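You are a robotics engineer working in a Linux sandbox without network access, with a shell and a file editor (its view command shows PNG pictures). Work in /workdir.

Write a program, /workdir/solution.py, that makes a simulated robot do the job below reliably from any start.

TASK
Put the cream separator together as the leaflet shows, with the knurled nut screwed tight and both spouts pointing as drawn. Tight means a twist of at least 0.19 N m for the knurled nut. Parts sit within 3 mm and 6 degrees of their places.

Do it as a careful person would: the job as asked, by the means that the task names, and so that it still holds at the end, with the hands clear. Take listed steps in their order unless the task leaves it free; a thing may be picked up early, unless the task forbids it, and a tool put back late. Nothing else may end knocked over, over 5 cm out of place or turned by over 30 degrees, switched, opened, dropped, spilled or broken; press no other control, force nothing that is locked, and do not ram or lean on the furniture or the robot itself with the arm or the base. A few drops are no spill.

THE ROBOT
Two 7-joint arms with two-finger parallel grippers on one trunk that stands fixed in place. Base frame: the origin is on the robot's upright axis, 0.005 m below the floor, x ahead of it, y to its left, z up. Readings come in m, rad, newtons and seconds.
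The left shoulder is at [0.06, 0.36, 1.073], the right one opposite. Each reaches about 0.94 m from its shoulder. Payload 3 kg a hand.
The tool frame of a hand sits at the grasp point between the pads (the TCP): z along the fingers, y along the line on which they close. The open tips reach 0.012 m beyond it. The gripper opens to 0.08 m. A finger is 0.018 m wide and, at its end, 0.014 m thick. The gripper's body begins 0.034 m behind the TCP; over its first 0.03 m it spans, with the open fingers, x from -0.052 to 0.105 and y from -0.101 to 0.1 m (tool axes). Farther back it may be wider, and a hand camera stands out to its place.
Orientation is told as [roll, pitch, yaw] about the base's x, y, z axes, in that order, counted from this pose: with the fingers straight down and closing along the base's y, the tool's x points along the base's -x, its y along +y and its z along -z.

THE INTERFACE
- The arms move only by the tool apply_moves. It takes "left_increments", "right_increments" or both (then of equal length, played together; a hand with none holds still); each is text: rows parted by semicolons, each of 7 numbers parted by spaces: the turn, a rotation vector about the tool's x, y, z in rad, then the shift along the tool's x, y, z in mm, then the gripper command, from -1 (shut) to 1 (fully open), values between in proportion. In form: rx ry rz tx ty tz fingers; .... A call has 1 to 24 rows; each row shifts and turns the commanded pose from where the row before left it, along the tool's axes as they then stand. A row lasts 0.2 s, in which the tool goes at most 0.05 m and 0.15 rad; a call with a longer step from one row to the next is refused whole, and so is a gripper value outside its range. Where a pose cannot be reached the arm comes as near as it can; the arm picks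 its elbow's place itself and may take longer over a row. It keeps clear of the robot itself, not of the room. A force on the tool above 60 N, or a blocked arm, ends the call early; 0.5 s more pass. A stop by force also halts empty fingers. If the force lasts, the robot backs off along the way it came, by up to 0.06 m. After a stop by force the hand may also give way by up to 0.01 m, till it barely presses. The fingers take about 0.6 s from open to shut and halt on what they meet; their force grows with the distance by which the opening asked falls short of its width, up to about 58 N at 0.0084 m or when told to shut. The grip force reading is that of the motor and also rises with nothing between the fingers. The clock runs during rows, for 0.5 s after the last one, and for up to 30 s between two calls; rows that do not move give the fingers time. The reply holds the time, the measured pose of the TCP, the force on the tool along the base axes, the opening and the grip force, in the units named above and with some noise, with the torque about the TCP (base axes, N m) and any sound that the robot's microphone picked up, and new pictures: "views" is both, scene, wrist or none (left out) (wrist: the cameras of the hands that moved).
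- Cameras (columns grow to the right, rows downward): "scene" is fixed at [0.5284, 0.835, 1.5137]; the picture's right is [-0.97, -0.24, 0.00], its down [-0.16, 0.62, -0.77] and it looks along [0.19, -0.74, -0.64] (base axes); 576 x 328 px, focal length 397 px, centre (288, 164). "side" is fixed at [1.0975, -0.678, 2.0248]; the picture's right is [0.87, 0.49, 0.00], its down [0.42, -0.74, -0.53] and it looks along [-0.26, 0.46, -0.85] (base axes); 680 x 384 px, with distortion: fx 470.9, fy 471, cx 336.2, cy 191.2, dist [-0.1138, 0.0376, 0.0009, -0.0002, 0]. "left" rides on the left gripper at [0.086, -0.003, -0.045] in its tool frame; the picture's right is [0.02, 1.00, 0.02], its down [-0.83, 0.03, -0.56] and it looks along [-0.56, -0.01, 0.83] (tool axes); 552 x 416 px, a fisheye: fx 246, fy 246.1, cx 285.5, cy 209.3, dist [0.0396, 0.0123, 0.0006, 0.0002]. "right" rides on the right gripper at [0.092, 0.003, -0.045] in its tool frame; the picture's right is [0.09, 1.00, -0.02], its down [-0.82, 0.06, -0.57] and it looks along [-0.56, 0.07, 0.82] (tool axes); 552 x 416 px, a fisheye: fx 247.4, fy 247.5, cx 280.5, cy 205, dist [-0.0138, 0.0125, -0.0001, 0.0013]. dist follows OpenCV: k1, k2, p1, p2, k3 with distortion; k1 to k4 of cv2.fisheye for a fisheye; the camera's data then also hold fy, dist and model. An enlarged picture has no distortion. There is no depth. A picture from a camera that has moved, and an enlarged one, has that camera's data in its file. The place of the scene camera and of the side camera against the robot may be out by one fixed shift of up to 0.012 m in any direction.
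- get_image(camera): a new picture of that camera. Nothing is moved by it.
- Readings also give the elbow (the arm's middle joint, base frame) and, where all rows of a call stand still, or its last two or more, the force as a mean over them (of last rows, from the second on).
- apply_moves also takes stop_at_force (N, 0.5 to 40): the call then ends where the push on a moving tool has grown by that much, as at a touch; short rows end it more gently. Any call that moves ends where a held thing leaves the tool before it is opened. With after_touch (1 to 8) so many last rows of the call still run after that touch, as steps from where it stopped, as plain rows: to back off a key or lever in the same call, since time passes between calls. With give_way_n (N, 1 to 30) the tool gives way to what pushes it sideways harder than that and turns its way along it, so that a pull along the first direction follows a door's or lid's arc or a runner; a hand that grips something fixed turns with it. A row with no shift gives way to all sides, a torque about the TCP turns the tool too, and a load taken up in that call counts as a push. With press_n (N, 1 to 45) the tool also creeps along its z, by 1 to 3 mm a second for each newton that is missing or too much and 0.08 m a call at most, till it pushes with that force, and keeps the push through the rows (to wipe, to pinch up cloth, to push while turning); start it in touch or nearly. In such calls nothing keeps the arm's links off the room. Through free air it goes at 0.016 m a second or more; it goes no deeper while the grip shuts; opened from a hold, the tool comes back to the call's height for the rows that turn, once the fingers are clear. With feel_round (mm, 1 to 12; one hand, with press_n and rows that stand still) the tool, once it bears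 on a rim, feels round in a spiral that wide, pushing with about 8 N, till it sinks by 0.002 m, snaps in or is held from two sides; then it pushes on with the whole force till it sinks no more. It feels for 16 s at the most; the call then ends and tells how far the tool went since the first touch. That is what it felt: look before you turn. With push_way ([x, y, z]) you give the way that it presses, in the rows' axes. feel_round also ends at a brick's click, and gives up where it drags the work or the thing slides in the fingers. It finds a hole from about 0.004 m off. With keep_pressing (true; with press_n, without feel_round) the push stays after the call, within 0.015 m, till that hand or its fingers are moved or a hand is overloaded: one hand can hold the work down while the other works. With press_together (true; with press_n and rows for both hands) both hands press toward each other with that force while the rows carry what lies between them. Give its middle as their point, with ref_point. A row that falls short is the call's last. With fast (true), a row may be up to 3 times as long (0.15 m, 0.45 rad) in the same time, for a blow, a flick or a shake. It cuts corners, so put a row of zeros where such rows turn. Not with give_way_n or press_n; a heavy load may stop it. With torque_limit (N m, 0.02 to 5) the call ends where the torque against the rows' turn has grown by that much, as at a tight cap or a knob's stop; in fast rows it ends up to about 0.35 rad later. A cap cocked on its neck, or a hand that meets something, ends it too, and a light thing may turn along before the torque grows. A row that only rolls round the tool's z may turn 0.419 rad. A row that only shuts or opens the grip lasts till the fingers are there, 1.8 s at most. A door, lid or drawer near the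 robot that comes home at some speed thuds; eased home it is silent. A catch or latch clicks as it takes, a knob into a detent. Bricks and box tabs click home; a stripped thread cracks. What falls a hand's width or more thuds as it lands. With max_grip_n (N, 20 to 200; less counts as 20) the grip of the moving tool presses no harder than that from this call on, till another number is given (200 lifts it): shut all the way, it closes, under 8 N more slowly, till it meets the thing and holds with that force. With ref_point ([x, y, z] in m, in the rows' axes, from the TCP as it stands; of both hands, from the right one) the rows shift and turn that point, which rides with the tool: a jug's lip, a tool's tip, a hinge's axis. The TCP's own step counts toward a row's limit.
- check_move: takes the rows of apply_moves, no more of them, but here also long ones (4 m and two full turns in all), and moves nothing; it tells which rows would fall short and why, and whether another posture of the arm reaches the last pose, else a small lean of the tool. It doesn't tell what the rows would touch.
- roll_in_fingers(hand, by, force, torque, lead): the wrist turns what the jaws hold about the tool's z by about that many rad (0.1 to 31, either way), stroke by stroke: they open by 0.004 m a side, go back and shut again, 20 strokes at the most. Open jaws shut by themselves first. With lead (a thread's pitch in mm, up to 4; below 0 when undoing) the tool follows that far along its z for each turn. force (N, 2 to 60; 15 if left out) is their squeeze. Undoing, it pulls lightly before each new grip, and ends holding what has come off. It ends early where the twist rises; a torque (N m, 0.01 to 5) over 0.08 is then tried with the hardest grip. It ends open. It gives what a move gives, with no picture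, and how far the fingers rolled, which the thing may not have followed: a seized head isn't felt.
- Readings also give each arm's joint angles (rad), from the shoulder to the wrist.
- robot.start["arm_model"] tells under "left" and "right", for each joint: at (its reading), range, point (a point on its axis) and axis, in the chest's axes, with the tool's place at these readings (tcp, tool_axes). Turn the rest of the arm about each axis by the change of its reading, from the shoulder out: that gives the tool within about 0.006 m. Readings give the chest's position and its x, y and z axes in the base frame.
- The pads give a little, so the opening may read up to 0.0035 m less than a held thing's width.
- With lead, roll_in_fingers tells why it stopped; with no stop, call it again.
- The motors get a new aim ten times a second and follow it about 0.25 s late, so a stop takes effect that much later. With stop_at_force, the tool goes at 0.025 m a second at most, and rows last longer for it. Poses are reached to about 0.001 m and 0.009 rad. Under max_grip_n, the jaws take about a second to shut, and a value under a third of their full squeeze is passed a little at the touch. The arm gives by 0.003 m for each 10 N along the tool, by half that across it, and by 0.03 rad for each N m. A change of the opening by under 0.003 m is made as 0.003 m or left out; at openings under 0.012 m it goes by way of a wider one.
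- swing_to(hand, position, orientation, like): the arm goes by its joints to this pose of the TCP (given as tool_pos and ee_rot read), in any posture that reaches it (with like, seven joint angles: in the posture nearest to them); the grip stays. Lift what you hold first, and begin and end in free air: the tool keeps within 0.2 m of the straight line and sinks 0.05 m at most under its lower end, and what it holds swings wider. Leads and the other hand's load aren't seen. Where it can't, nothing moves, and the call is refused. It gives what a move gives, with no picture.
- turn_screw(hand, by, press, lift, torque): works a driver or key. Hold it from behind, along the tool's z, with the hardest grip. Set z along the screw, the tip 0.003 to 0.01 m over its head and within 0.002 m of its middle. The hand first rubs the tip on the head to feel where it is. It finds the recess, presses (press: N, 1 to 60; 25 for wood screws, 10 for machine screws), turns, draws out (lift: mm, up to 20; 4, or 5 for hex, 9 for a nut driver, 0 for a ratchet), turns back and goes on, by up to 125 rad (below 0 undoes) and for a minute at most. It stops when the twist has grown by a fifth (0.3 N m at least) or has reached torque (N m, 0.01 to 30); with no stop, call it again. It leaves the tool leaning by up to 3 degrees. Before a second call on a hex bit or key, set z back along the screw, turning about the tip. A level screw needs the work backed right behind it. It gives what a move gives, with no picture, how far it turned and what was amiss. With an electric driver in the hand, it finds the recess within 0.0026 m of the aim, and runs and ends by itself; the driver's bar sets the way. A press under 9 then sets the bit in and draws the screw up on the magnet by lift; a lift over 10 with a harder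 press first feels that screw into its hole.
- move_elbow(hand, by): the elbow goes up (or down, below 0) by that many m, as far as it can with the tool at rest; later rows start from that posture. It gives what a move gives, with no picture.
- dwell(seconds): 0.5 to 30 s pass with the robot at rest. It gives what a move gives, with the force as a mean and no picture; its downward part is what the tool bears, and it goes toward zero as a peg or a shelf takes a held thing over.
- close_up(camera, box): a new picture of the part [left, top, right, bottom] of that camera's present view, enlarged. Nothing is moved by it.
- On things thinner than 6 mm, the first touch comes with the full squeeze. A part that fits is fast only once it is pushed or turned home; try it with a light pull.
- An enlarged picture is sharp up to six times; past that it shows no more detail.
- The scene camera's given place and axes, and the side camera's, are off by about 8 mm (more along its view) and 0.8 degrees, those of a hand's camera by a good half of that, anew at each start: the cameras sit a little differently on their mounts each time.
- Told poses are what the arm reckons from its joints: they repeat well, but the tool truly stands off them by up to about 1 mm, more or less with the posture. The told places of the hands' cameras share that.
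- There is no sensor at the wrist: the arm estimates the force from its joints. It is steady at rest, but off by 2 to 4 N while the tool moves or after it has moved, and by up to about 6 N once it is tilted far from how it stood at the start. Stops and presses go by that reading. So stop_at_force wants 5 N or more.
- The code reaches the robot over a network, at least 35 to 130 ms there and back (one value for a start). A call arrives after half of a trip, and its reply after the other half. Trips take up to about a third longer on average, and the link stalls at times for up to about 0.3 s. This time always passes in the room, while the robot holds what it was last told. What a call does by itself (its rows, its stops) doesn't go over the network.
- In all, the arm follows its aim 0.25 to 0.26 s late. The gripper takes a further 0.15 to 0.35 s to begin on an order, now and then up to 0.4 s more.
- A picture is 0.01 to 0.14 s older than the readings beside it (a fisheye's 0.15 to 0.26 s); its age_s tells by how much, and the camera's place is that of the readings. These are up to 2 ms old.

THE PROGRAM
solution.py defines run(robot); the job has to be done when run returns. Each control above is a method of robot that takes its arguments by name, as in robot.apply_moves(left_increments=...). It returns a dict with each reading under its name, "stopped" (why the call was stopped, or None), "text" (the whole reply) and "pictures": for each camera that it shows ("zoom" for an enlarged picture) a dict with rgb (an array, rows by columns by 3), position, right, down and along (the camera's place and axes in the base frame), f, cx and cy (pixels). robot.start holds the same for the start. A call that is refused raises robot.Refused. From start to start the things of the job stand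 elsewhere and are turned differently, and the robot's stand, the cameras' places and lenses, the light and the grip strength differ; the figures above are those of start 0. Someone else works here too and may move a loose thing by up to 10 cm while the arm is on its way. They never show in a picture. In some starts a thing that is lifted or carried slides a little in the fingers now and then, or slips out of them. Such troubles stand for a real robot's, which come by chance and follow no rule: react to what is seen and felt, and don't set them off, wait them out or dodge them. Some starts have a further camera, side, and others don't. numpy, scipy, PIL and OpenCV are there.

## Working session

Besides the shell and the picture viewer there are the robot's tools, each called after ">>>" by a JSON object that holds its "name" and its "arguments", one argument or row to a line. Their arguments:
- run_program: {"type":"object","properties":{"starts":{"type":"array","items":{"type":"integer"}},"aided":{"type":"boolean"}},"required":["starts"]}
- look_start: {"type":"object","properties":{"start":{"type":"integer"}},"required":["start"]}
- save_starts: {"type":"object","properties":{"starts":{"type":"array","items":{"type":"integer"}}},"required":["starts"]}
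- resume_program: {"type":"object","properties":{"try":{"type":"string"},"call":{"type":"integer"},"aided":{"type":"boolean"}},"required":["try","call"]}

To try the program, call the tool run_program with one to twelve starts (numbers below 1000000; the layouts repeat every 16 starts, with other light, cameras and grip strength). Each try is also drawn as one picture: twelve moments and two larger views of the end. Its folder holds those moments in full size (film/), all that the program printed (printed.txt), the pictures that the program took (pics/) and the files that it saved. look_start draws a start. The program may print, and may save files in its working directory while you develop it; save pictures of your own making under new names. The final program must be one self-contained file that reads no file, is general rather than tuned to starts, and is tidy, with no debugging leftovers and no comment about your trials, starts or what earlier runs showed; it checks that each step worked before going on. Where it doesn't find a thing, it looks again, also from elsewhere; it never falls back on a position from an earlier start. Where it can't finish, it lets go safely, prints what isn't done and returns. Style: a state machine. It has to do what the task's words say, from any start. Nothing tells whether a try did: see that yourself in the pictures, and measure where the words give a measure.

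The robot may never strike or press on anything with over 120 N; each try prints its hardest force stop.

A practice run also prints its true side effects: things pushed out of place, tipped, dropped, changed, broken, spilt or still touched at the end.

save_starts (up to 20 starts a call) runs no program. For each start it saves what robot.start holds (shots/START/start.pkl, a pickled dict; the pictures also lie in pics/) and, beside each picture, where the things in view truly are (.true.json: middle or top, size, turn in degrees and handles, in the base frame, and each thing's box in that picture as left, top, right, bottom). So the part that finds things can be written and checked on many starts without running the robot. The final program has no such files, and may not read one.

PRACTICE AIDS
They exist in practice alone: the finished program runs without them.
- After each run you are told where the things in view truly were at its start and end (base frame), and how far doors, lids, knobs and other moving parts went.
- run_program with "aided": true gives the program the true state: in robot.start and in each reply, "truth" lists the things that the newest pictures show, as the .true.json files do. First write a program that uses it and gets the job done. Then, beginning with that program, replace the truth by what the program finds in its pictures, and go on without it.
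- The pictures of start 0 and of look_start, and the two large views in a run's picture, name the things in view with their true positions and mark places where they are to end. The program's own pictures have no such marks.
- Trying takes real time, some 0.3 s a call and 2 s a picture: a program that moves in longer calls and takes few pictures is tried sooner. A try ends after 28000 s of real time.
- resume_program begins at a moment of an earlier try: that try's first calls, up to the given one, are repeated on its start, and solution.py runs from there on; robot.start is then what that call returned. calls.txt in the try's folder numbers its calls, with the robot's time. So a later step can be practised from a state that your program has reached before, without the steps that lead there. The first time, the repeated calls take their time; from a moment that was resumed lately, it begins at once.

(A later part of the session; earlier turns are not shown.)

```bash
cd /workdir/dev; ls; ls ../runs | tail -5; wc src/*; cat src/50_job.py
```

```text
a.png
b.png
board.py
build.py
cal0.pkl
cal0.py
cal1.py
cal2.py
cal3.py
cal4.py
cal5.py
debug.py
e1.py
e2.py
e3.py
e4.py
e5.py
e6.py
fitshape.py
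geo.py
ih.py
ih2.py
last.sh
lg.py
lib0.py
m_scene.png
m_side.png
meas.py
meas2.py
mont.py
p1.py
p2.py
show.py
src
src_v1
src_v2
src_v3
src_v4
src_v5
src_v6
sub.py
summ.py
t1.py
t10.py
t11.py
t12.py
t13.py
t2.py
t5.py
t6.py
t7.py
t8.py
t9.py
x1.py
x2.py
x3.py
x4.py
x5.py
x6.py
x7.py
y1.py
y2.py
047_start37
047_start38
048_start33
049_start33
050_start33
  104   358  2847 src/10_geometry.py
  272  1621 12831 src/20_shapes.py
  394  2294 18932 src/30_vision.py
  232  1300 11401 src/40_hand.py
  788  4599 41256 src/50_job.py
 1790 10172 87267 total
# ---------------------------------------------------------------------------------------------
# The job
# ---------------------------------------------------------------------------------------------

@dataclass(eq=False)
class Step:
    """One picture of the leaflet. Heights are those of the part's foot, in mm over the table."""
    shape: Shape
    onto: Shape                     # the part that centres it
    seat: float
    clear: float                    # above this height it passes over all that is built


STEPS = [
    Step(BOWL, BASE, 72, 88),
    Step(RING, BOWL, 80.4, 158),
    *(Step(DISC, BOWL, 82 + 4.35 * i, 146) for i in range(4)),
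    Step(TOP_DISC, BOWL, 99.4, 146),
    Step(HOOD, BOWL, 84, 146),
    Step(NUT, BOWL, 134, 146),
    Step(MILK, BASE, 66, 146),
    Step(CREAM, MILK, 112, 146),
    Step(CHAMBER, CREAM, 142, 148),
    Step(FLOAT, CHAMBER, 155, 188),
    Step(TANK, CHAMBER, 182, 188),
    Step(PLUG, TANK, 186, 261),
]
SPINDLE_FLATS, RING_RELEASE, THREAD_START, TUBE_TOP = 84, 96.7, 139, 146
LEVELS = {DISC: 19, TOP_DISC: 19, RING: 19, NUT: 10, PLUG: 10, HOLDER: 10}  # on the drying board
ALL_LEVELS = np.array([0, 10, 19])
SUPPORTS = {DISC: [(0, 0, 13, 37), *product((-19, 19), (-92, -55, -17, 20), (26,), (10,))],
            TOP_DISC: [(0, 0, 13, 37)], RING: [(0, 0, 36, 19)]}     # columns: x, y, radius, top
ALL_ROUND = np.radians(np.arange(0, 360, 7.5))
USUAL_TABLE = 0.74
SURVEY_SPOTS = [(0.6, 0.15), (0.86, 0.15), (0.86, 0.45), (0.6, 0.45)]       # mirrored on the right
BASE_VIEWS = [(0.34, 0, 0.3, 0), (0.21, 1.3, 0, 0), (0.3, 0.7, -0.3, 0), (0.2, 0.2, -0.15, 0.1),
              (0.18, 0, 0, 0), (0.2, -0.2, -0.15, -0.1), (0.3, -0.7, -0.3, 0), (0.21, -1.3, 0, 0)]
FULL_GRIP = 200
RING_SQUEEZE = 0.0016
PLUG_FIT, PLUG_PUSH = 23, 50        # the plug is a push fit over so many mm; the push in newtons
RING_LEAN = 0.5                     # keeps the hand off the bowl's tube when it lays the ring in
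NUT_TORQUE, NUT_PITCH = 0.32, 1.5   # well over the 0.19 N m asked, as the torque reading is coarse
SEEN = 0.35                         # the least match that counts as having seen a thing
SURE = 0.7                          # a match that needs no second look
MOST_SETBACKS = 12                  # in one step


@dataclass(eq=False)
class Grip:
    hand: Hand
    hold: Hold
    tool: np.ndarray                # the tool's pose when the jaws shut
    held: np.ndarray                # the part's pose in the tool frame
    opening: float                  # the jaws' opening on the way in
    least: float = None             # set while they are shut on the part: any narrower, they're empty


class Assembly:
    """The state machine. Each state is a method that returns the next state."""

    def __init__(self, robot):
        self.robot = robot
        self.hands = [Hand(robot, "right"), Hand(robot, "left")]
        self.hand = self.hands[0]
        self.size, self.table = MM, USUAL_TABLE
        self.heading = 0.0          # of the base
        self.rails = None           # heading of the drying board and of the rails under the ring
        self.table_top = None       # the area between the parts, which is known to be table
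        self.drawn = {}             # headings on the leaflet, counted from the base's
        self.todo = list(STEPS)
        self.built, self.loose, self.fixtures = [], [], []
        self.part = self.grip = self.goal = None
        self.setbacks, self.failed_grips = 0, []
        self.tight = False          # the nut has been felt to be tight

    def run(self):
        state = self.find_base
        while state:
            state = self.advance(state)

    def advance(self, state):
        try:
            return state()
        except (Setback, self.robot.Refused) as trouble:
            print(f"{state.__name__}: {trouble}")
            self.setbacks += 1
            if state == self.finish:
                return None
            return self.recover if self.setbacks <= MOST_SETBACKS else self.finish

    # ----- Helpers -----

    @property
    def step(self):
        return self.todo[0]

    @property
    def holding(self):
        grip = self.grip
        return bool(grip and grip.least is not None and grip.hand.opening >= grip.least)

    def obstacles(self, *without, floor=0.0):
        rows = [[0.7, 0.0, 2.0, self.table + floor]]
        inside = any(body.shape in (FLOAT, PLUG) and apart(body.pose, self.built[0].pose) < 0.01
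                     for body in without)
        for body in self.loose if inside else self.built + self.loose:
            if body not in without:
                rows += columns(body)
        return np.array(rows + self.fixtures)

    def neighbours(self, body):
        return [other for other in self.built + self.loose
                if other is not self.part and apart(other.pose, body.pose) < 0.2]

    def use(self, hand):
        """Makes this the working hand and gets the other one out of its way."""
        for other in self.hands:
            if other is not hand and apart(other.aim, other.rest) > 0.02:
                self.hand = other
                self.travel(other.rest)
        self.hand = hand

    def nearest_hand(self, place):
        return min(self.hands, key=lambda hand: np.linalg.norm(hand.shoulder - place)
                   - 0.05 * (hand is self.hand))

    def travel(self, goal):
        """Takes the hand to the goal, higher than any loose part and over all else in between."""
        hand = self.hand
        points = hand.hull(hand.opening)
        if self.holding and self.grip.hand is hand:
            points = np.vstack([points, apply(self.grip.held, self.part.hull)])
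        obstacles = self.obstacles(floor=90 * self.size)
        way = hand.way_to(goal)
        heights = []
        for tool in way:
            beside, above = gaps(np.vstack([apply(tool, points), hand.forearm(tool)]), obstacles)
            heights.append(tool[2, 3] + max(0.0, 0.02 - above[beside < 0.02].min()))
        index = np.arange(len(way))
        heights = (heights - 0.03 * np.maximum(abs(index[:, None] - index) - 1, 0)).max(1)
        way = [hand.drawn_in(shift(z=z - tool[2, 3]) @ tool) for tool, z in zip(way, heights)]
        if not hand.move(*way, goal):
            raise Setback(f"the {hand.side} arm was stopped on its way")

    def view_of(self, target, distance, radius, yaw=0.0, pitch=0.0, aside=0.0):
        """Goes to look at a target, from as near to the asked side as the arm reaches."""
        hand = self.hand
        hand.jaw, obstacles = WIDE_OPEN, self.obstacles()
        for more, share in product((0, 0.07, 0.15, 0.25), (1, 0.7, 0.4, 0)):
            for back in np.arange(0, 0.85 - 0.5 * share, 0.05):
                tool = hand.viewpoint(target, distance + more, hand.bearing(target) + yaw * share,
                                      pitch - back, aside)
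                if hand.strain(tool) < 0.6 and hand.room(tool, WIDE_OPEN, obstacles) > 0.015:
                    self.travel(tool)
                    return hand.look(target, radius)
        raise Setback(f"the {hand.side} hand can't get a view of the place")

    def tool_at(self, height):
        """The tool's pose with the held part on the separator's axis, its foot at that height."""
        return self.goal @ shift(z=height * self.size) @ inverse(self.grip.held)

    def foot_height(self):
        return ((self.hand.pose @ self.grip.held)[2, 3] - self.goal[2, 3]) / self.size

    # ----- Getting to know the scene -----

    def find_base(self):
        self.use(self.hands[0])
        for y in (-0.05, -0.25, 0.12):
            spot = np.array([0.72, y + 0.01 * self.setbacks, self.table])
            view = self.view_of(spot, 0.52, 0.27, -0.4, 0.2)
            found = [body for size in np.arange(0.88, 1.13, 0.04) * MM
                     for body in candidates(view, [Body(BASE, standing(spot), size)], 0.3, 1)]
            best = best_of(found, 0.45)
            if best:
                self.built, self.size = [best], best.size
                return self.measure_base
        raise Setback("the separator's base wasn't found")

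    def measure_base(self):
        """A hand views the base from several sides, and its own fingers, which calibrates it."""
        self.use(next(hand for hand in self.hands if hand.base is None))
        hand, base = self.hand, self.built[0]
        first = hand is self.hands[0]
        sightings = []
        for distance, yaw, pitch, aside in BASE_VIEWS:
            view = self.view_of(apply(base.drawing, UP * 55), distance, 0.025 + 0.25 * distance,
                                yaw + 0.05 * self.setbacks, pitch, aside)
            sizes = base.size * (1 + steps(0.08 if sightings else 0.12, 0.02))
            seen = search(view, [Body(BASE, base.pose, size) for size in sizes], 0.025)
            seen = refine([view], seen, UPRIGHT)
            if seen.match > SEEN:
                base = seen if first and not sightings else base
                sightings.append((view, seen))
        views = [view for view, _ in sightings]
        if len(views) < len(BASE_VIEWS) - 2:
            raise Setback("the base wasn't seen well enough")
        hand.mount, base, _ = calibrate(sightings, hand.told_mount, base)
        mount, base, error = calibrate(sightings + self.see_fingers(), hand.told_mount, base)
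        hand.mount = mount if error < 2 else hand.told_mount
        if error >= 2:
            raise Setback("the views of the base don't agree")
        hand.base = base
        if not first:
            return self.survey
        for view in views:
            view.eye = view.tool @ hand.mount
        bolts = best_heading(views, Body(BOLTS, base.pose, base.size), np.pi / 2)
        bolts = refine(views, bolts, (0.0005, 0.0005, 0.0005, 0, 0, 0.1))
        self.built, self.size = [base], base.size
        self.heading, self.table = heading_of(bolts.pose), base.pose[2, 3]
        return self.read_leaflet

    def see_fingers(self):
        hand, sightings = self.hand, []
        for side in (-1, 1):
            view = hand.look(apply(hand.pose, (0, side * 0.05, -0.008)), 0.03)
            view.gripper = []
            seen = search(view, [Body(FINGERS, view.tool, MM)], 0.004, axes=view.eye[:3, :3])
            sightings.append((view, refine([view], seen, UPRIGHT)))
        return [(view, seen) for view, seen in sightings if seen.match > SEEN]

    def read_leaflet(self):
        """Finds the leaflet's view from above and reads the spouts' directions off it."""
        behind = standing(place_of(self.built[0].pose), self.heading)
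        for y, yaw, pitch in ((-0.08, -0.3, 0), (0.0, 0.3, 0.2), (-0.2, -0.7, 0.2), (0.15, 0, -0.2)):
            sheet = behind @ shift(0.28, y, 0.04) @ turn(y=-np.pi / 3)
            view = self.view_of(place_of(sheet), 0.42, 0.16, yaw + 0.1 * self.setbacks, pitch)
            plan = best_of([body for size in np.arange(0.24, 0.35, 0.015) * MM
                            for body in candidates(view, [Body(PLAN, sheet, size)], 0.2, 1)], 0.25)
            if plan is None:
                continue
            view = self.view_of(plan.middle, 0.3, 0.05, yaw, pitch)
            sizes = plan.size * (1 + steps(0.08, 0.02))
            plan = search(view, [Body(PLAN, plan.pose, size) for size in sizes], 0.012)
            plan = refine([view], plan, (0.01, 0.01, 0.01, 0.02, 0.05, 0.15), (), (5, 4, 2.5, 2))
            drawn = {shape: drawn_direction(view, plan, shape.colour) for shape in (MILK, CREAM)}
            if plan.match > SEEN and None not in drawn.values():
                self.drawn = {**drawn, PLUG: np.pi / 2}
                face = apply(plan.pose, grid(np.arange(0, 0.3, 0.05), np.arange(-0.04, 0.42, 0.04)))
                self.fixtures += [[x + 0.025, y, 0.04, z] for x, y, z in face]
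                return self.measure_base
        raise Setback("the spouts' directions couldn't be read off the leaflet")

    def survey(self):
        """Looks the table over and notes where each loose part lies."""
        wanted = [step.shape for step in self.todo] + [HOLDER]
        found = []
        for hand in sorted(self.hands, key=lambda hand: hand is not self.hand):
            self.use(hand)
            for x, y in SURVEY_SPOTS:
                spot = np.array([x, y * hand.outward - 0.02, self.table])
                view = self.view_of(spot + UP * 0.03, 0.48, 0.21, -hand.bearing(spot), 1.04 - 1.15 * x)
                for shape in dict.fromkeys(wanted):
                    guess = Body(shape, standing(spot + UP * LEVELS.get(shape, 0) * self.size), self.size)
                    found += candidates(view, upright(guess), 0.22, 8 if shape in LEVELS else 2, self.built)
        self.loose = []
        for body in sorted(found, key=lambda body: -body.match):
            if body.shape in wanted and body.match > SEEN and stands_free(body, self.loose + self.built):
                seen = body if body.match > SURE else self.confirm([body])
                if seen:
                    wanted.remove(seen.shape)
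                    self.loose.append(seen)
        return self.map_board if self.rails is None else self.choose

    def map_board(self):
        """Tells from the parts on the drying board where it is, with its pegs and rails."""
        discs = [place_of(body.pose) for body in self.loose if body.shape is DISC]
        if len(discs) < 2:
            raise Setback("the drying board wasn't found")
        self.rails = np.median([np.arctan2(b[1] - a[1], b[0] - a[0])
                                for a, b in product(discs, discs) if b[1] > a[1]])
        self.table_top = Delaunay([body.middle[:2] for body in self.built + self.loose])
        for body in self.loose:
            for x, y, radius, top in SUPPORTS.get(body.shape, ()):
                place = apply(standing(body.middle, self.rails), np.array([x, y, 0]) * self.size)
                self.fixtures.append([*place[:2], radius * self.size, self.table + top * self.size])
        return self.choose

    def confirm(self, guesses):
        """Looks at a doubtful find from two sides. Gives it as it lies, or None if it isn't there."""
        body = guesses[0]
        self.use(self.nearest_hand(body.middle))
        views = [self.view_of(body.middle, 0.2 + body.extent, body.extent + 0.03, yaw + 0.1 * self.setbacks)
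< truncated lines 359-570 >
...       seen = hunt(view, part, HELD_BY_WALL if grip.hold.radius else HELD_ACROSS, view.tool)
        if seen.match < 0.3 or not self.holding:
            raise Setback(f"the {part.shape.name} isn't seen in the hand")
        part.pose, grip.held = seen.pose, inverse(view.tool) @ seen.pose
        return view

    def hand_over(self):
        """Holds a part that had fallen over out to the other hand, which takes it by its top."""
        part, giver, given = self.part, self.hand, self.grip
        taker = next(hand for hand in self.hands if hand is not giver)
        lean = tilt_of(FINGERS_DOWN @ given.held) / 2
        tool = turn(x=-giver.outward * lean) @ tool_pose((0, 0, 0), -giver.outward * np.pi / 2)
        meeting = np.array([0.56, 0.0, max(body.top for body in self.built) + 0.16])
        self.travel(shift(*meeting - part.at(tool @ given.held).middle) @ tool)
        self.see_in_hand()
        fingers = KDTree(apply(giver.pose, giver.hull(given.opening, 0.004)))

        def trouble(option):
            cost, grip = option
            gap = fingers.query(apply(grip.tool, taker.hull(grip.opening)))[0].min()
            return cost + taker.strain(grip.tool) + 0.3 * abs(taker.twist(grip.tool)) + 0.02 / min(gap, 0.02)

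        grip = min(self.grips(taker, part, part.shape.hold, ALL_ROUND[::2]), key=trouble)[1]
        self.hand, taker.jaw = taker, grip.opening
        self.travel(shift(*0.05 * part.pose[:3, 2]) @ grip.tool)
        before = taker.aim
        try:
            seen = hunt(taker.look(part.middle, part.extent + 0.015), part, NEAR_ITS_SEAT, shift(*part.middle))
            grip.tool = (seen if seen.match > 0.4 else part).pose @ inverse(grip.held)
            taker.feel_to(grip.tool, 12)
            self.shut(grip)
        except Setback:
            taker.set_jaw(grip.opening)
            taker.move(before)
            self.use(giver)
            raise
        self.grip = grip
        giver.set_jaw(given.opening)
        giver.move(giver.aim @ shift(z=-0.06), pace=0.02)
        self.use(taker)
        return self.carry

    # ----- Putting it on -----

    def carry(self):
        if self.grip.hold.angle:
            return self.hand_over
        cost, heading = self.plan_seating(self.grip)
        if self.part.shape is not self.step.shape or cost == np.inf:
            return self.set_down
        self.goal = standing(place_of(self.hand.base.pose), heading)
        above = [self.tool_at(self.step.clear + extra) for extra in (25, 50, 75)]
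        reached = [tool for tool in above[1:] if self.hand.strain(tool) < 0.5]
        self.travel(reached[-1] if reached and self.part.shape is TANK else above[0])
        return self.lay_ring if self.part.shape is RING else self.line_up

    def line_up(self):
        """Measures how the part sits in the fingers, and where the part is that it goes onto."""
        hand, by_wall = self.hand, self.grip.hold.radius > 0
        view = self.see_in_hand()
        onto = next(body for body in self.built if body.shape is self.step.onto)
        others = [self.part] + [body for body in self.built if body is not onto]
        if not by_wall:
            view = hand.look(onto.middle, min(0.8 * onto.extent + 0.012, 0.075))
        seen = refine([view], search(view, [onto], 0.002, others), ON_ITS_LEVEL, others)
        if seen.match > (0.5 if by_wall else 0.3) and apart(seen.pose, self.goal) < 0.004:
            self.goal[:2, 3] = seen.pose[:2, 3]
        return self.set_down if hand.strain(self.tool_at(self.step.seat)) == np.inf else self.lower

    def lowest_foot(self):
        """How far down the held part goes before the gripper's body meets the bowl's tube."""
        points = apply(inverse(self.grip.held), self.hand.hull(self.hand.opening))
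        over_tube = points[np.hypot(points[:, 0], points[:, 1]) < 0.017, 2]
        return TUBE_TOP + (0.003 - over_tube.min(initial=0.06)) / self.size

    def lower(self):
        """Feels the part down onto its seat."""
        shape, hand, step = self.part.shape, self.hand, self.step
        end = {DISC: max(self.lowest_foot(), step.seat + 7), NUT: THREAD_START}.get(shape, step.seat)
        hand.settle(self.tool_at(step.clear + 3), place_of(self.grip.held))
        for force in (6, 12, 12):
            depth = self.foot_height() - end + 2.5 * (shape is not DISC)
            hand.feel_to(shift(z=-depth * self.size) @ hand.aim, force)
            if not self.holding:
                break
            if shape is PLUG and self.foot_height() < end + PLUG_FIT:
                return self.press_home
            if self.foot_height() < end + (6 if shape is FLOAT and force > 6 else 2.5):
                return self.let_go
            if shape is BOWL:
                return self.find_flats
            if force > 6 and shape is not FLOAT:
                hand.feel_round()
        raise Setback(f"the {shape.name} didn't go down onto its seat")

    def find_flats(self):
        """The spindle is a hexagon: turns the bowl bit by bit till it slides on."""
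        hand = self.hand
        way = -1 if hand.twist(hand.aim) > hand.twist_range.mean() else 1
        for _ in range(7):
            hand.feel_to(self.tool_at(self.step.seat), 14, 0.002)
            if self.foot_height() < SPINDLE_FLATS - 3:
                return self.let_go
            if not self.holding:
                break
            hand.move(self.tool_at(self.step.clear))
            self.goal = self.goal @ turn(z=way * np.pi / 18)
            hand.settle(self.tool_at(self.step.clear), place_of(self.grip.held))
        raise Setback("the bowl bottom didn't go onto the spindle")

    def turn_plug(self):
        """Turns the plug where it sits: pulled at, it would lift the tank with it."""
        plug = self.hand.aim @ self.grip.held
        by = wrapped(self.heading + self.drawn[PLUG] - heading_of(plug), PLUG.period)
        self.hand.move(nudged(self.hand.aim, np.r_[np.zeros(5), by], place_of(plug)))
        return self.press_home

    def press_home(self):
        self.hand.push_down(PLUG_PUSH, (self.foot_height() - self.step.seat + 7) * self.size)
        return self.let_go

    def lay_ring(self):
        """The hand can't follow the ring into the bowl, so it lets go just over the bowl's rim."""
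        hand, end = self.hand, self.tool_at(RING_RELEASE)
        outward = unit(end[:3, 2] * (-1, -1, 0))
        hand.settle(shift(*0.002 * outward) @ self.tool_at(self.step.clear), (0, 0, TIP), MM, outward)
        if not (hand.feel_to(end) or hand.feel_to(end, pace=0.002)):
            raise Setback("the hand met something on its way down with the rubber ring")
        hand.settle(end, (0, 0, TIP), side=outward)
        self.release(RING.hold.width * self.size + 0.002)
        hand.move(hand.aim @ shift(z=-0.065), pace=0.02)
        return self.check

    def let_go(self):
        hold = self.grip.hold
        self.release(hold.width * self.size + (0.004 if hold.radius else 0.012))
        self.hand.rise(0.05)
        return self.screw if self.part.shape is NUT else self.check

    def screw(self):
        """Takes the nut from straight above and turns it till the twist tells that it is tight."""
        height = (THREAD_START + NUT.hold.z) * self.size + TIP
        places = {hand: place_of(hand.base.pose) + UP * height for hand in self.hands}
        places[self.hand] = place_of(self.goal) + UP * height
        tools = {hand: tool_pose(place, hand.bearing(place) + hand.twist_range.mean())
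                 for hand, place in places.items()}
        self.use(min(self.hands, key=lambda hand: hand.strain(tools[hand]) + (hand is not self.hand)))
        hand, tool = self.hand, tools[self.hand]
        hand.jaw = NUT.hold.width * self.size + 0.012
        self.travel(shift(z=0.035) @ tool)
        hand.feel_to(tool, pace=0.005)
        hand.settle(tool)
        for _ in range(3):
            hand.read(self.robot.roll_in_fingers(hand=hand.side, by=18, force=25,
                                                 torque=NUT_TORQUE, lead=NUT_PITCH))
            self.tight = "torque asked" in (hand.reply["stopped"] or "")
            if self.tight:
                break
        hand.aim = hand.pose
        hand.rise(0.04)
        if not self.tight:
            raise Setback("the knurled nut didn't come tight")
        return self.check

    # ----- Checking and putting right -----

    def inspect(self, seated):
        """Looks at a part that should be on its seat, if need be from several sides.

        Gives the part as it really sits, or None where it isn't seen there.
        """
        frame, views, seen = shift(*seated.middle), [], None
        first = np.clip(self.hand.twist(self.hand.aim), -1.5, 1.5)
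        for yaw in (first, first - np.copysign(1.4, first), first - np.copysign(0.7, first)):
            views.append(self.view_of(seated.middle, 0.16 + 1.2 * seated.extent,
                                      seated.extent + 0.012, yaw))
            guess = best_heading(views, seated, 0.3) if seated.shape.period > np.pi else seated
            fits = [hunt(views[-1], guess, NEAR_ITS_SEAT, frame, self.built)]
            if len(views) > 1:
                fits = [refine(views, body, NEAR_ITS_SEAT, self.built, (6, 4, 2.5, 2), frame)
                        for body in fits + [guess, seen or guess]]
            seen = best_of([body for body in fits if body.middle[2] > seated.middle[2] - 0.006
                            and has_its_colour(views[-1], body)], 0.25)
            if seen and self.sits_right(seen, seated, 0.0018):
                break
        return seen

    def sits_right(self, seen, seated, within=0.0026):
        shape = seen.shape
        twist = heading_of(seen.pose) - self.heading - self.drawn.get(shape, 0.0)
        return (seen.match > SEEN and np.linalg.norm(seen.middle - seated.middle) < within
                and tilt_of(seen.pose) < 0.06 + 0.005 * self.setbacks
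                and (not shape.period or abs(wrapped(twist, shape.period)) < 0.075))

    def check(self):
        part = self.part
        part.pose = self.goal @ shift(z=self.step.seat * self.size)
        seen = self.inspect(part)
        if seen and self.sits_right(seen, part) and (self.tight or part.shape is not NUT):
            self.built.append(part)
            self.todo.pop(0)
            self.part, self.setbacks, self.failed_grips = None, 0, []
            return self.choose
        if seen is None:
            raise Setback(f"the {part.shape.name} isn't seen on its seat")
        part.pose = seen.pose
        self.setbacks += 1
        if self.setbacks > MOST_SETBACKS:
            return self.finish
        if part.shape is RING:
            return self.tuck_ring
        if part.shape is NUT and part.pose[2, 3] < self.goal[2, 3] + (THREAD_START + 2) * self.size:
            return self.screw
        part.pose = standing(place_of(seen.pose), heading_of(seen.pose))
        self.loose.append(part)
        return self.choose

    def tuck_ring(self):
        """With the side of the shut fingers, pushes in the ring where it lies on the bowl's rim."""
        rim = apply(self.part.drawing, circle(RING.radius, 0)[:, :3]) - place_of(self.goal)
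        spot = rim[(np.hypot(rim[:, 0], rim[:, 1]) + rim[:, 2]).argmax()]
        frame = standing(place_of(self.goal), np.arctan2(spot[1], spot[0]))
        tools = [[frame @ turn(z=off) @ shift(radius + 0.009, 0, 90 * self.size + 0.001 + TIP) @ FINGERS_DOWN
                  for radius in (np.hypot(*spot[:2]) + 0.005, 28.5 * self.size)] for off in (0, 0.4, -0.4)]
        hand, (start, end) = min(product(self.hands, tools), key=lambda way: way[0].strain(way[1][0]) > 0.8)
        self.use(hand)
        hand.jaw = 0.0
        self.travel(shift(z=0.08) @ start)
        hand.feel_to(start, pace=0.005)
        hand.settle(start)
        hand.feel_to(end, pace=0.001)
        hand.move(start, shift(z=0.08) @ start, pace=0.015)
        return self.check

    def set_down(self):
        """Stands the held part on a free spot of the table, in reach of both arms if there is one."""
        part, grip, hand = self.part, self.grip, self.hand
        finished = [*self.built[0].pose[:2, 3], 0.13, self.table + 0.27]
        obstacles = np.vstack([self.obstacles()[1:], finished])
        spots = grid(np.arange(0.5, 0.9, 0.02), steps(0.5, 0.02), (self.table,))
        spots = spots[self.table_top.find_simplex(spots[:, :2]) >= 0]
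        room = gaps(spots, obstacles)[0].min(1) - part.radius
        distance = np.max([np.linalg.norm(spots - hand.shoulder, axis=1) for hand in self.hands], 0)
        ranking = np.argsort(distance - 3 * np.minimum(room, 0.06))
        points = np.vstack([hand.hull(grip.opening), apply(grip.held, part.hull)])
        now = heading_of(hand.pose @ grip.held)
        for spot, off in product(spots[ranking[room[ranking] > 0.015]], sorted(steps(3, 0.5), key=abs)):
            tool = standing(spot, now + off) @ inverse(grip.held)
            if hand.strain(tool) < 0.5 and clearance(apply(tool, points), obstacles) > 0.01:
                self.travel(shift(z=0.025) @ tool)
                hand.feel_to(shift(z=-0.003) @ tool)
                self.release(grip.opening)
                hand.rise(0.05)
                part.pose = standing(spot, now + off)
                self.loose.append(part)
                self.setbacks += 1
                return self.choose if self.setbacks <= MOST_SETBACKS else self.finish
        raise Setback(f"there is no free spot for the {part.shape.name}")

    def recover(self):
        """After a setback: gets the hand clear and decides where to take the job up again."""
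        hand = self.hand
        if not self.holding and self.grip and self.grip.least is not None:
            self.part.pose, self.grip.least = self.grip.hand.pose @ self.grip.held, None
        if self.grip and not self.holding:
            hand.set_jaw(max(hand.jaw, self.grip.opening))
        hand.rise(np.clip(self.table + 0.33 - hand.pose[2, 3], 0.0, 0.08))
        if self.holding:
            return self.set_down if self.setbacks % 3 == 0 else self.carry
        if self.hands[0].base is None:
            return self.find_base
        if not self.drawn:
            return self.read_leaflet
        if self.hands[1].base is None:
            return self.measure_base
        due = self.part and self.part.shape is self.step.shape
        return self.look_for if due and self.setbacks % 3 else self.survey

    def finish(self):
        for step in self.todo:
            print(f"Not done: the {step.shape.name} isn't in its place.")
        if self.holding and not self.grip.hold.angle:
            with suppress(Setback):
                self.set_down()
        if self.holding:
            self.hand.feel_to(shift(z=self.table - self.hand.aim[2, 3]) @ self.hand.aim)
            self.release(self.grip.opening)
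        self.use(self.hand)
        self.travel(self.hand.rest)


def run(robot):
    Assembly(robot).run()
```

```bash
cd /workdir/dev; sed -n 280,505p src/50_job.py
```

```text
    def confirm(self, guesses):
        """Looks at a doubtful find from two sides. Gives it as it lies, or None if it isn't there."""
        body = guesses[0]
        self.use(self.nearest_hand(body.middle))
        views = [self.view_of(body.middle, 0.2 + body.extent, body.extent + 0.03, yaw + 0.1 * self.setbacks)
                 for yaw in (0.6, -1.0)]
        others = self.neighbours(body)
        seen = locate(views, guesses, others)
        if tilt_of(seen.pose) < 0.1:
            stands = refine(views, seen.at(standing(place_of(seen.pose), heading_of(seen.pose))), UPRIGHT, others)
            seen = stands if stands.match > seen.match - 0.05 else seen
        return seen if seen.match > 0.48 and has_its_colour(views[0], seen) else None

    def look_for(self):
        """Looks for the part that is due: round its last place first, then all over the table."""
        shape = self.step.shape
        spots = [np.array([x, y * side, self.table]) for x, y in SURVEY_SPOTS for side in (-1, 1)]
        if self.part and self.part.shape is shape:
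            spots.insert(0, np.array([*self.part.middle[:2], self.table]))
            self.loose = [body for body in self.loose if body is not self.part]
            if apart(self.part.pose, self.hand.base.pose) < 0.1 and self.seen_on_seat():
                return self.check
        for spot in sorted(spots, key=lambda spot: np.linalg.norm(spot - spots[0])):
            self.use(self.nearest_hand(spot))
            view = self.view_of(spot + UP * 0.02, 0.42, 0.19, 0.5 * np.sin(2 * self.setbacks - 2), 0.25)
            for guesses in self.likely_finds(view, Body(shape, standing(spot), self.size)):
                seen = self.confirm(guesses)
                if seen and stands_free(seen, self.loose + self.built):
                    self.part = seen
                    self.loose.append(seen)
                    return self.choose
        raise Setback(f"the {shape.name} wasn't found")

    def likely_finds(self, view, body):
        """Guesses at a lost part, place by place: first as standing, then as fallen over."""
        stood = [guess for level in ALL_LEVELS * self.size
                 for guess in upright(body.at(shift(z=level) @ body.pose))]
        fallen = [guess.at(shift(z=self.table + 0.005 - guess.bottom) @ guess.pose)
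                  for guess in tumbled(body, 0.35)]
        for guesses, leeway, least in ((stood, ON_ITS_LEVEL, 0.55), (fallen, ANY_WAY, 0.4)):
            found = [find for find in candidates(view, guesses, 0.2, 12, self.built, leeway)
                     if find.match > least and stands_free(find, self.loose + self.built)]
            for find in sorted(found, key=lambda find: -find.match)[:2]:
                yield [find] + tumbled(find, 0.26) * (guesses is fallen)

    def seen_on_seat(self):
        self.goal = standing(place_of(self.hand.base.pose), heading_of(self.part.pose))
        seated = self.part.at(self.goal @ shift(z=self.step.seat * self.size))
        seen = self.inspect(seated)
        return seen and seen.match > 0.45

    # ----- Taking a part -----

    def grips(self, hand, part, hold, yaws):
        """Ways to take a part by a hold, each with a cost. The yaws turn about the part's axis."""
        shape = part.shape
        opening = min(WIDE_OPEN, hold.width * part.size + (0.012 if shape is RING else 0.016))
        fingers = shift(z=TIP) @ FINGERS_DOWN

        def grip(taken, carried):
            return Grip(hand, hold, part.pose @ taken, inverse(carried), opening)

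        for yaw in (0, np.pi) if shape is PLUG and not hold.angle else yaws:
            centre = standing(UP * hold.z * part.size, yaw) @ turn(y=-hold.angle)
            if not hold.radius:
                for lean in steps(shape.lean, 0.075):
                    height = TIP * np.cos(lean) + 0.008 * abs(np.sin(lean)) - 0.006 * np.sin(hold.angle)
                    tool = centre @ shift(z=height) @ turn(y=lean) @ FINGERS_DOWN
                    yield 3 * abs(lean), grip(tool, tool)
                continue
            for side in (-1, 1):
                wall = centre @ shift(y=side * hold.radius * part.size)
                if shape is RING:
                    over_rails = abs(np.cos(heading_of(part.pose) + yaw - self.rails)) > 0.05
                    yield 1.5 * over_rails, grip(wall @ fingers, wall @ turn(x=-side * RING_LEAN) @ fingers)
                elif not shape.period or abs(wrapped(yaw + side * np.pi / 2)) > 0.55:
                    for lean in np.arange(0, 0.31, 0.05):
                        yield 12 * lean, grip(wall @ turn(x=-side * lean) @ fingers, wall @ fingers)

    def plan_seating(self, grip):
        """What it costs to put the gripped part on, and the heading at which that is best done."""
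        hand, step = grip.hand, self.step
        drawn = self.heading + self.drawn.get(step.shape, 0.0)
        options = []
        for off in np.radians(np.arange(-180, 180, 15)):
            axis = standing(place_of(hand.base.pose), drawn + off)
            tools = [axis @ shift(z=height * self.size) @ inverse(grip.held)
                     for height in (step.seat - 3, step.clear + 30)]
            cost = max(hand.strain(tool) for tool in tools)
            cost += 0.1 * abs(hand.twist(tools[0]) - hand.twist(grip.tool))
            if step.shape.period and abs(wrapped(off, step.shape.period)) > 0.01:
                cost += 3 + abs(wrapped(off, step.shape.period))
            options.append((cost, drawn + off))
        return min(options)

    def plan_grip(self, part, obstacles):
        """The best grip that has room, or None. One that can't reach the seat comes last."""
        obstacles = obstacles[gaps(part.middle[None], obstacles)[0][0] < 0.35]
        tilt = tilt_of(part.pose)
        yaws = ALL_ROUND + self.rails - heading_of(part.pose)
        if tilt > 0.2:                                      # the jaws are to close along a level line
            yaws = np.arctan2(part.pose[2, 1], part.pose[2, 0]) + ALL_ROUND[abs(np.sin(ALL_ROUND)) < 0.2 / tilt]
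        options = [(cost + max(hand.strain(grip.tool), hand.strain(shift(z=0.12) @ grip.tool))
                    + 0.2 * (hand is not self.hand) + 3 * (hold.angle > 0), grip)
                   for hand, hold in product(self.hands, part.shape.holds) if abs(hold.angle - tilt) < 1.2
                   for cost, grip in self.grips(hand, part, hold, yaws) if grip.tool[2, 2] < -0.7]
        best, least = None, np.inf
        for cost, grip in sorted(options, key=lambda option: option[0]):
            if cost >= least:
                break
            room = grip.hand.room(grip.tool, grip.opening, obstacles)
            if room < 0.003:
                continue
            cost += 0.02 / min(room, 0.012) - 0.02 / 0.012
            cost += 2 * sum(np.linalg.norm(turn_of(inverse(tool) @ grip.tool)) < 0.5
                            for tool in self.failed_grips)
            if cost < least and grip.hold is self.step.shape.hold:
                cost += min(self.plan_seating(grip)[0], 8)
            if cost < least:
                best, least = grip, cost
        return best

    def choose(self):
        """Picks the next part and its grip, or a part that has to be moved aside first."""
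        if not self.todo:
            return self.finish
        parts = [body for body in self.loose if body.shape is self.step.shape]
        if not parts:
            return self.look_for
        parts.sort(key=lambda body: apart(body.pose, self.built[0].pose))
        for part in chain(self.hemmed_in(), parts, self.in_the_way(parts[0])):
            self.part, self.grip = part, self.plan_grip(part, self.obstacles(part))
            if self.grip:
                return self.approach
        raise Setback(f"the {self.step.shape.name} can't be reached")

    def others_near(self, body):
        return [other for other in self.loose
                if other.shape not in (self.step.shape, HOLDER) and apart(other.pose, body.pose) < 0.2]

    def in_the_way(self, part):
        """Neighbours without which there would be room to take the part."""
        return (body for body in self.others_near(part) if self.plan_grip(part, self.obstacles(part, body)))

    def hemmed_in(self):
        """Loose parts that the next wide part on the separator would leave no room to take."""
        shape, base = self.step.shape, self.built[0]
        seat = standing(apply(base.drawing, UP * self.step.seat), self.heading + self.drawn.get(shape, 0.0))
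        obstacles = np.vstack([self.obstacles(*self.loose), columns(Body(shape, seat, self.size))])
        return (body for body in self.others_near(base)
                if shape.radius > BOWL.radius and not self.plan_grip(body, obstacles + (0, 0, 0.003, 0)))

    def approach(self):
        """Goes over the part and measures its place from two heights."""
        part, grip, hand = self.part, self.grip, self.grip.hand
        self.use(hand)
        hand.jaw = grip.opening
        levels = hand.base.pose[2, 3] + ALL_LEVELS * self.size
        others = self.neighbours(part)
        seen, views = part, []
        for go, height, span in ((self.travel, 0.08, 0.02), (hand.move, 0.02, 0.006)):
            go(shift(z=part.top + TIP + height - grip.tool[2, 3]) @ grip.tool)
            views.append(hand.look(seen.middle, 0.8 * part.extent + span + 0.005))
            seen = search(views[-1], spun(seen, steps(0.1 * bool(part.shape.period), 0.05)), span, others)
            seen = refine(views[-1:], seen, UPRIGHT, others)
            if seen.match < SEEN:
                raise Setback(f"the {part.shape.name} is no longer where it was")
        seen = refine(views, seen, UPRIGHT, others)
        level = levels[abs(levels - seen.pose[2, 3]).argmin()]
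        if abs(level - seen.pose[2, 3]) < 0.003 and tilt_of(seen.pose) < 0.01:
            sight = seen.middle - place_of(views[-1].eye)
            seen.pose[:3, 3] += sight * (level - seen.pose[2, 3]) / sight[2]
            seen = refine(views, seen, ON_ITS_LEVEL, others, (2.5, 2))
        grip.tool = seen.pose @ inverse(part.pose) @ grip.tool
        strayed = np.linalg.norm(seen.middle - part.middle) > 0.006
        part.pose = seen.pose
        return self.choose if strayed else self.take

    def take(self):
        part, grip, hand = self.part, self.grip, self.hand
        self.failed_grips.append(grip.tool)
        hand.settle(shift(z=part.top + TIP + 0.004 - grip.tool[2, 3]) @ grip.tool, within=0.6 * MM)
        if not (hand.feel_to(grip.tool, 8, 0.005) or hand.feel_to(grip.tool, 8, 0.002)):
            short = hand.pose[2, 3] - grip.tool[2, 3]       # the tips stop on what a low part lies on
            if short > 0.0015 + max(0, -grip.hold.z * part.size) + 0.002 * (tilt_of(part.pose) > 0.01):
                raise Setback(f"the hand met something on its way to the {part.shape.name}")
            grip.held = grip.held @ inverse(part.pose) @ shift(z=-short) @ part.pose
        self.shut(grip)
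        self.loose.remove(part)
        if part.shape is PLUG and apart(part.pose, hand.base.pose) < 0.005:
            return self.turn_plug
        if not hand.rise(0.03):
            raise Setback(f"the {part.shape.name} didn't come up with the hand")
        return self.carry

    def shut(self, grip):
        hand, shape = grip.hand, self.part.shape
        if shape is RING:                                   # too soft to show in the opening
            hand.set_jaw(RING_SQUEEZE, max_grip_n=FULL_GRIP)
            grip.least = -1.0
            return
        hand.set_jaw(0, max_grip_n=FULL_GRIP if grip.hold.radius or shape is PLUG else 40)
        width = grip.hold.width * self.size
        if not max(width - 0.005, 0.0007) < hand.opening < width + 0.003:
            raise Setback(f"the {shape.name} isn't between the fingers")
        grip.least = 0.5 * hand.opening

    def release(self, opening):
        self.grip.least = None
        self.hand.set_jaw(opening, max_grip_n=FULL_GRIP)

    def see_in_hand(self):
        """Measures how the part sits in the fingers. Gives the picture that shows it."""
        part, grip, hand = self.part, self.grip, self.hand
        part.pose = hand.pose @ grip.held
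        view = hand.look() if grip.hold.radius else hand.look(part.middle, part.extent + 0.012)
        seen = hunt(view, part, HELD_BY_WALL if grip.hold.radius else HELD_ACROSS, view.tool)
        if seen.match < 0.3 or not self.holding:
            raise Setback(f"the {part.shape.name} isn't seen in the hand")
        part.pose, grip.held = seen.pose, inverse(view.tool) @ seen.pose
        return view

    def hand_over(self):
        """Holds a part that had fallen over out to the other hand, which takes it by its top."""
        part, giver, given = self.part, self.hand, self.grip
        taker = next(hand for hand in self.hands if hand is not giver)
```

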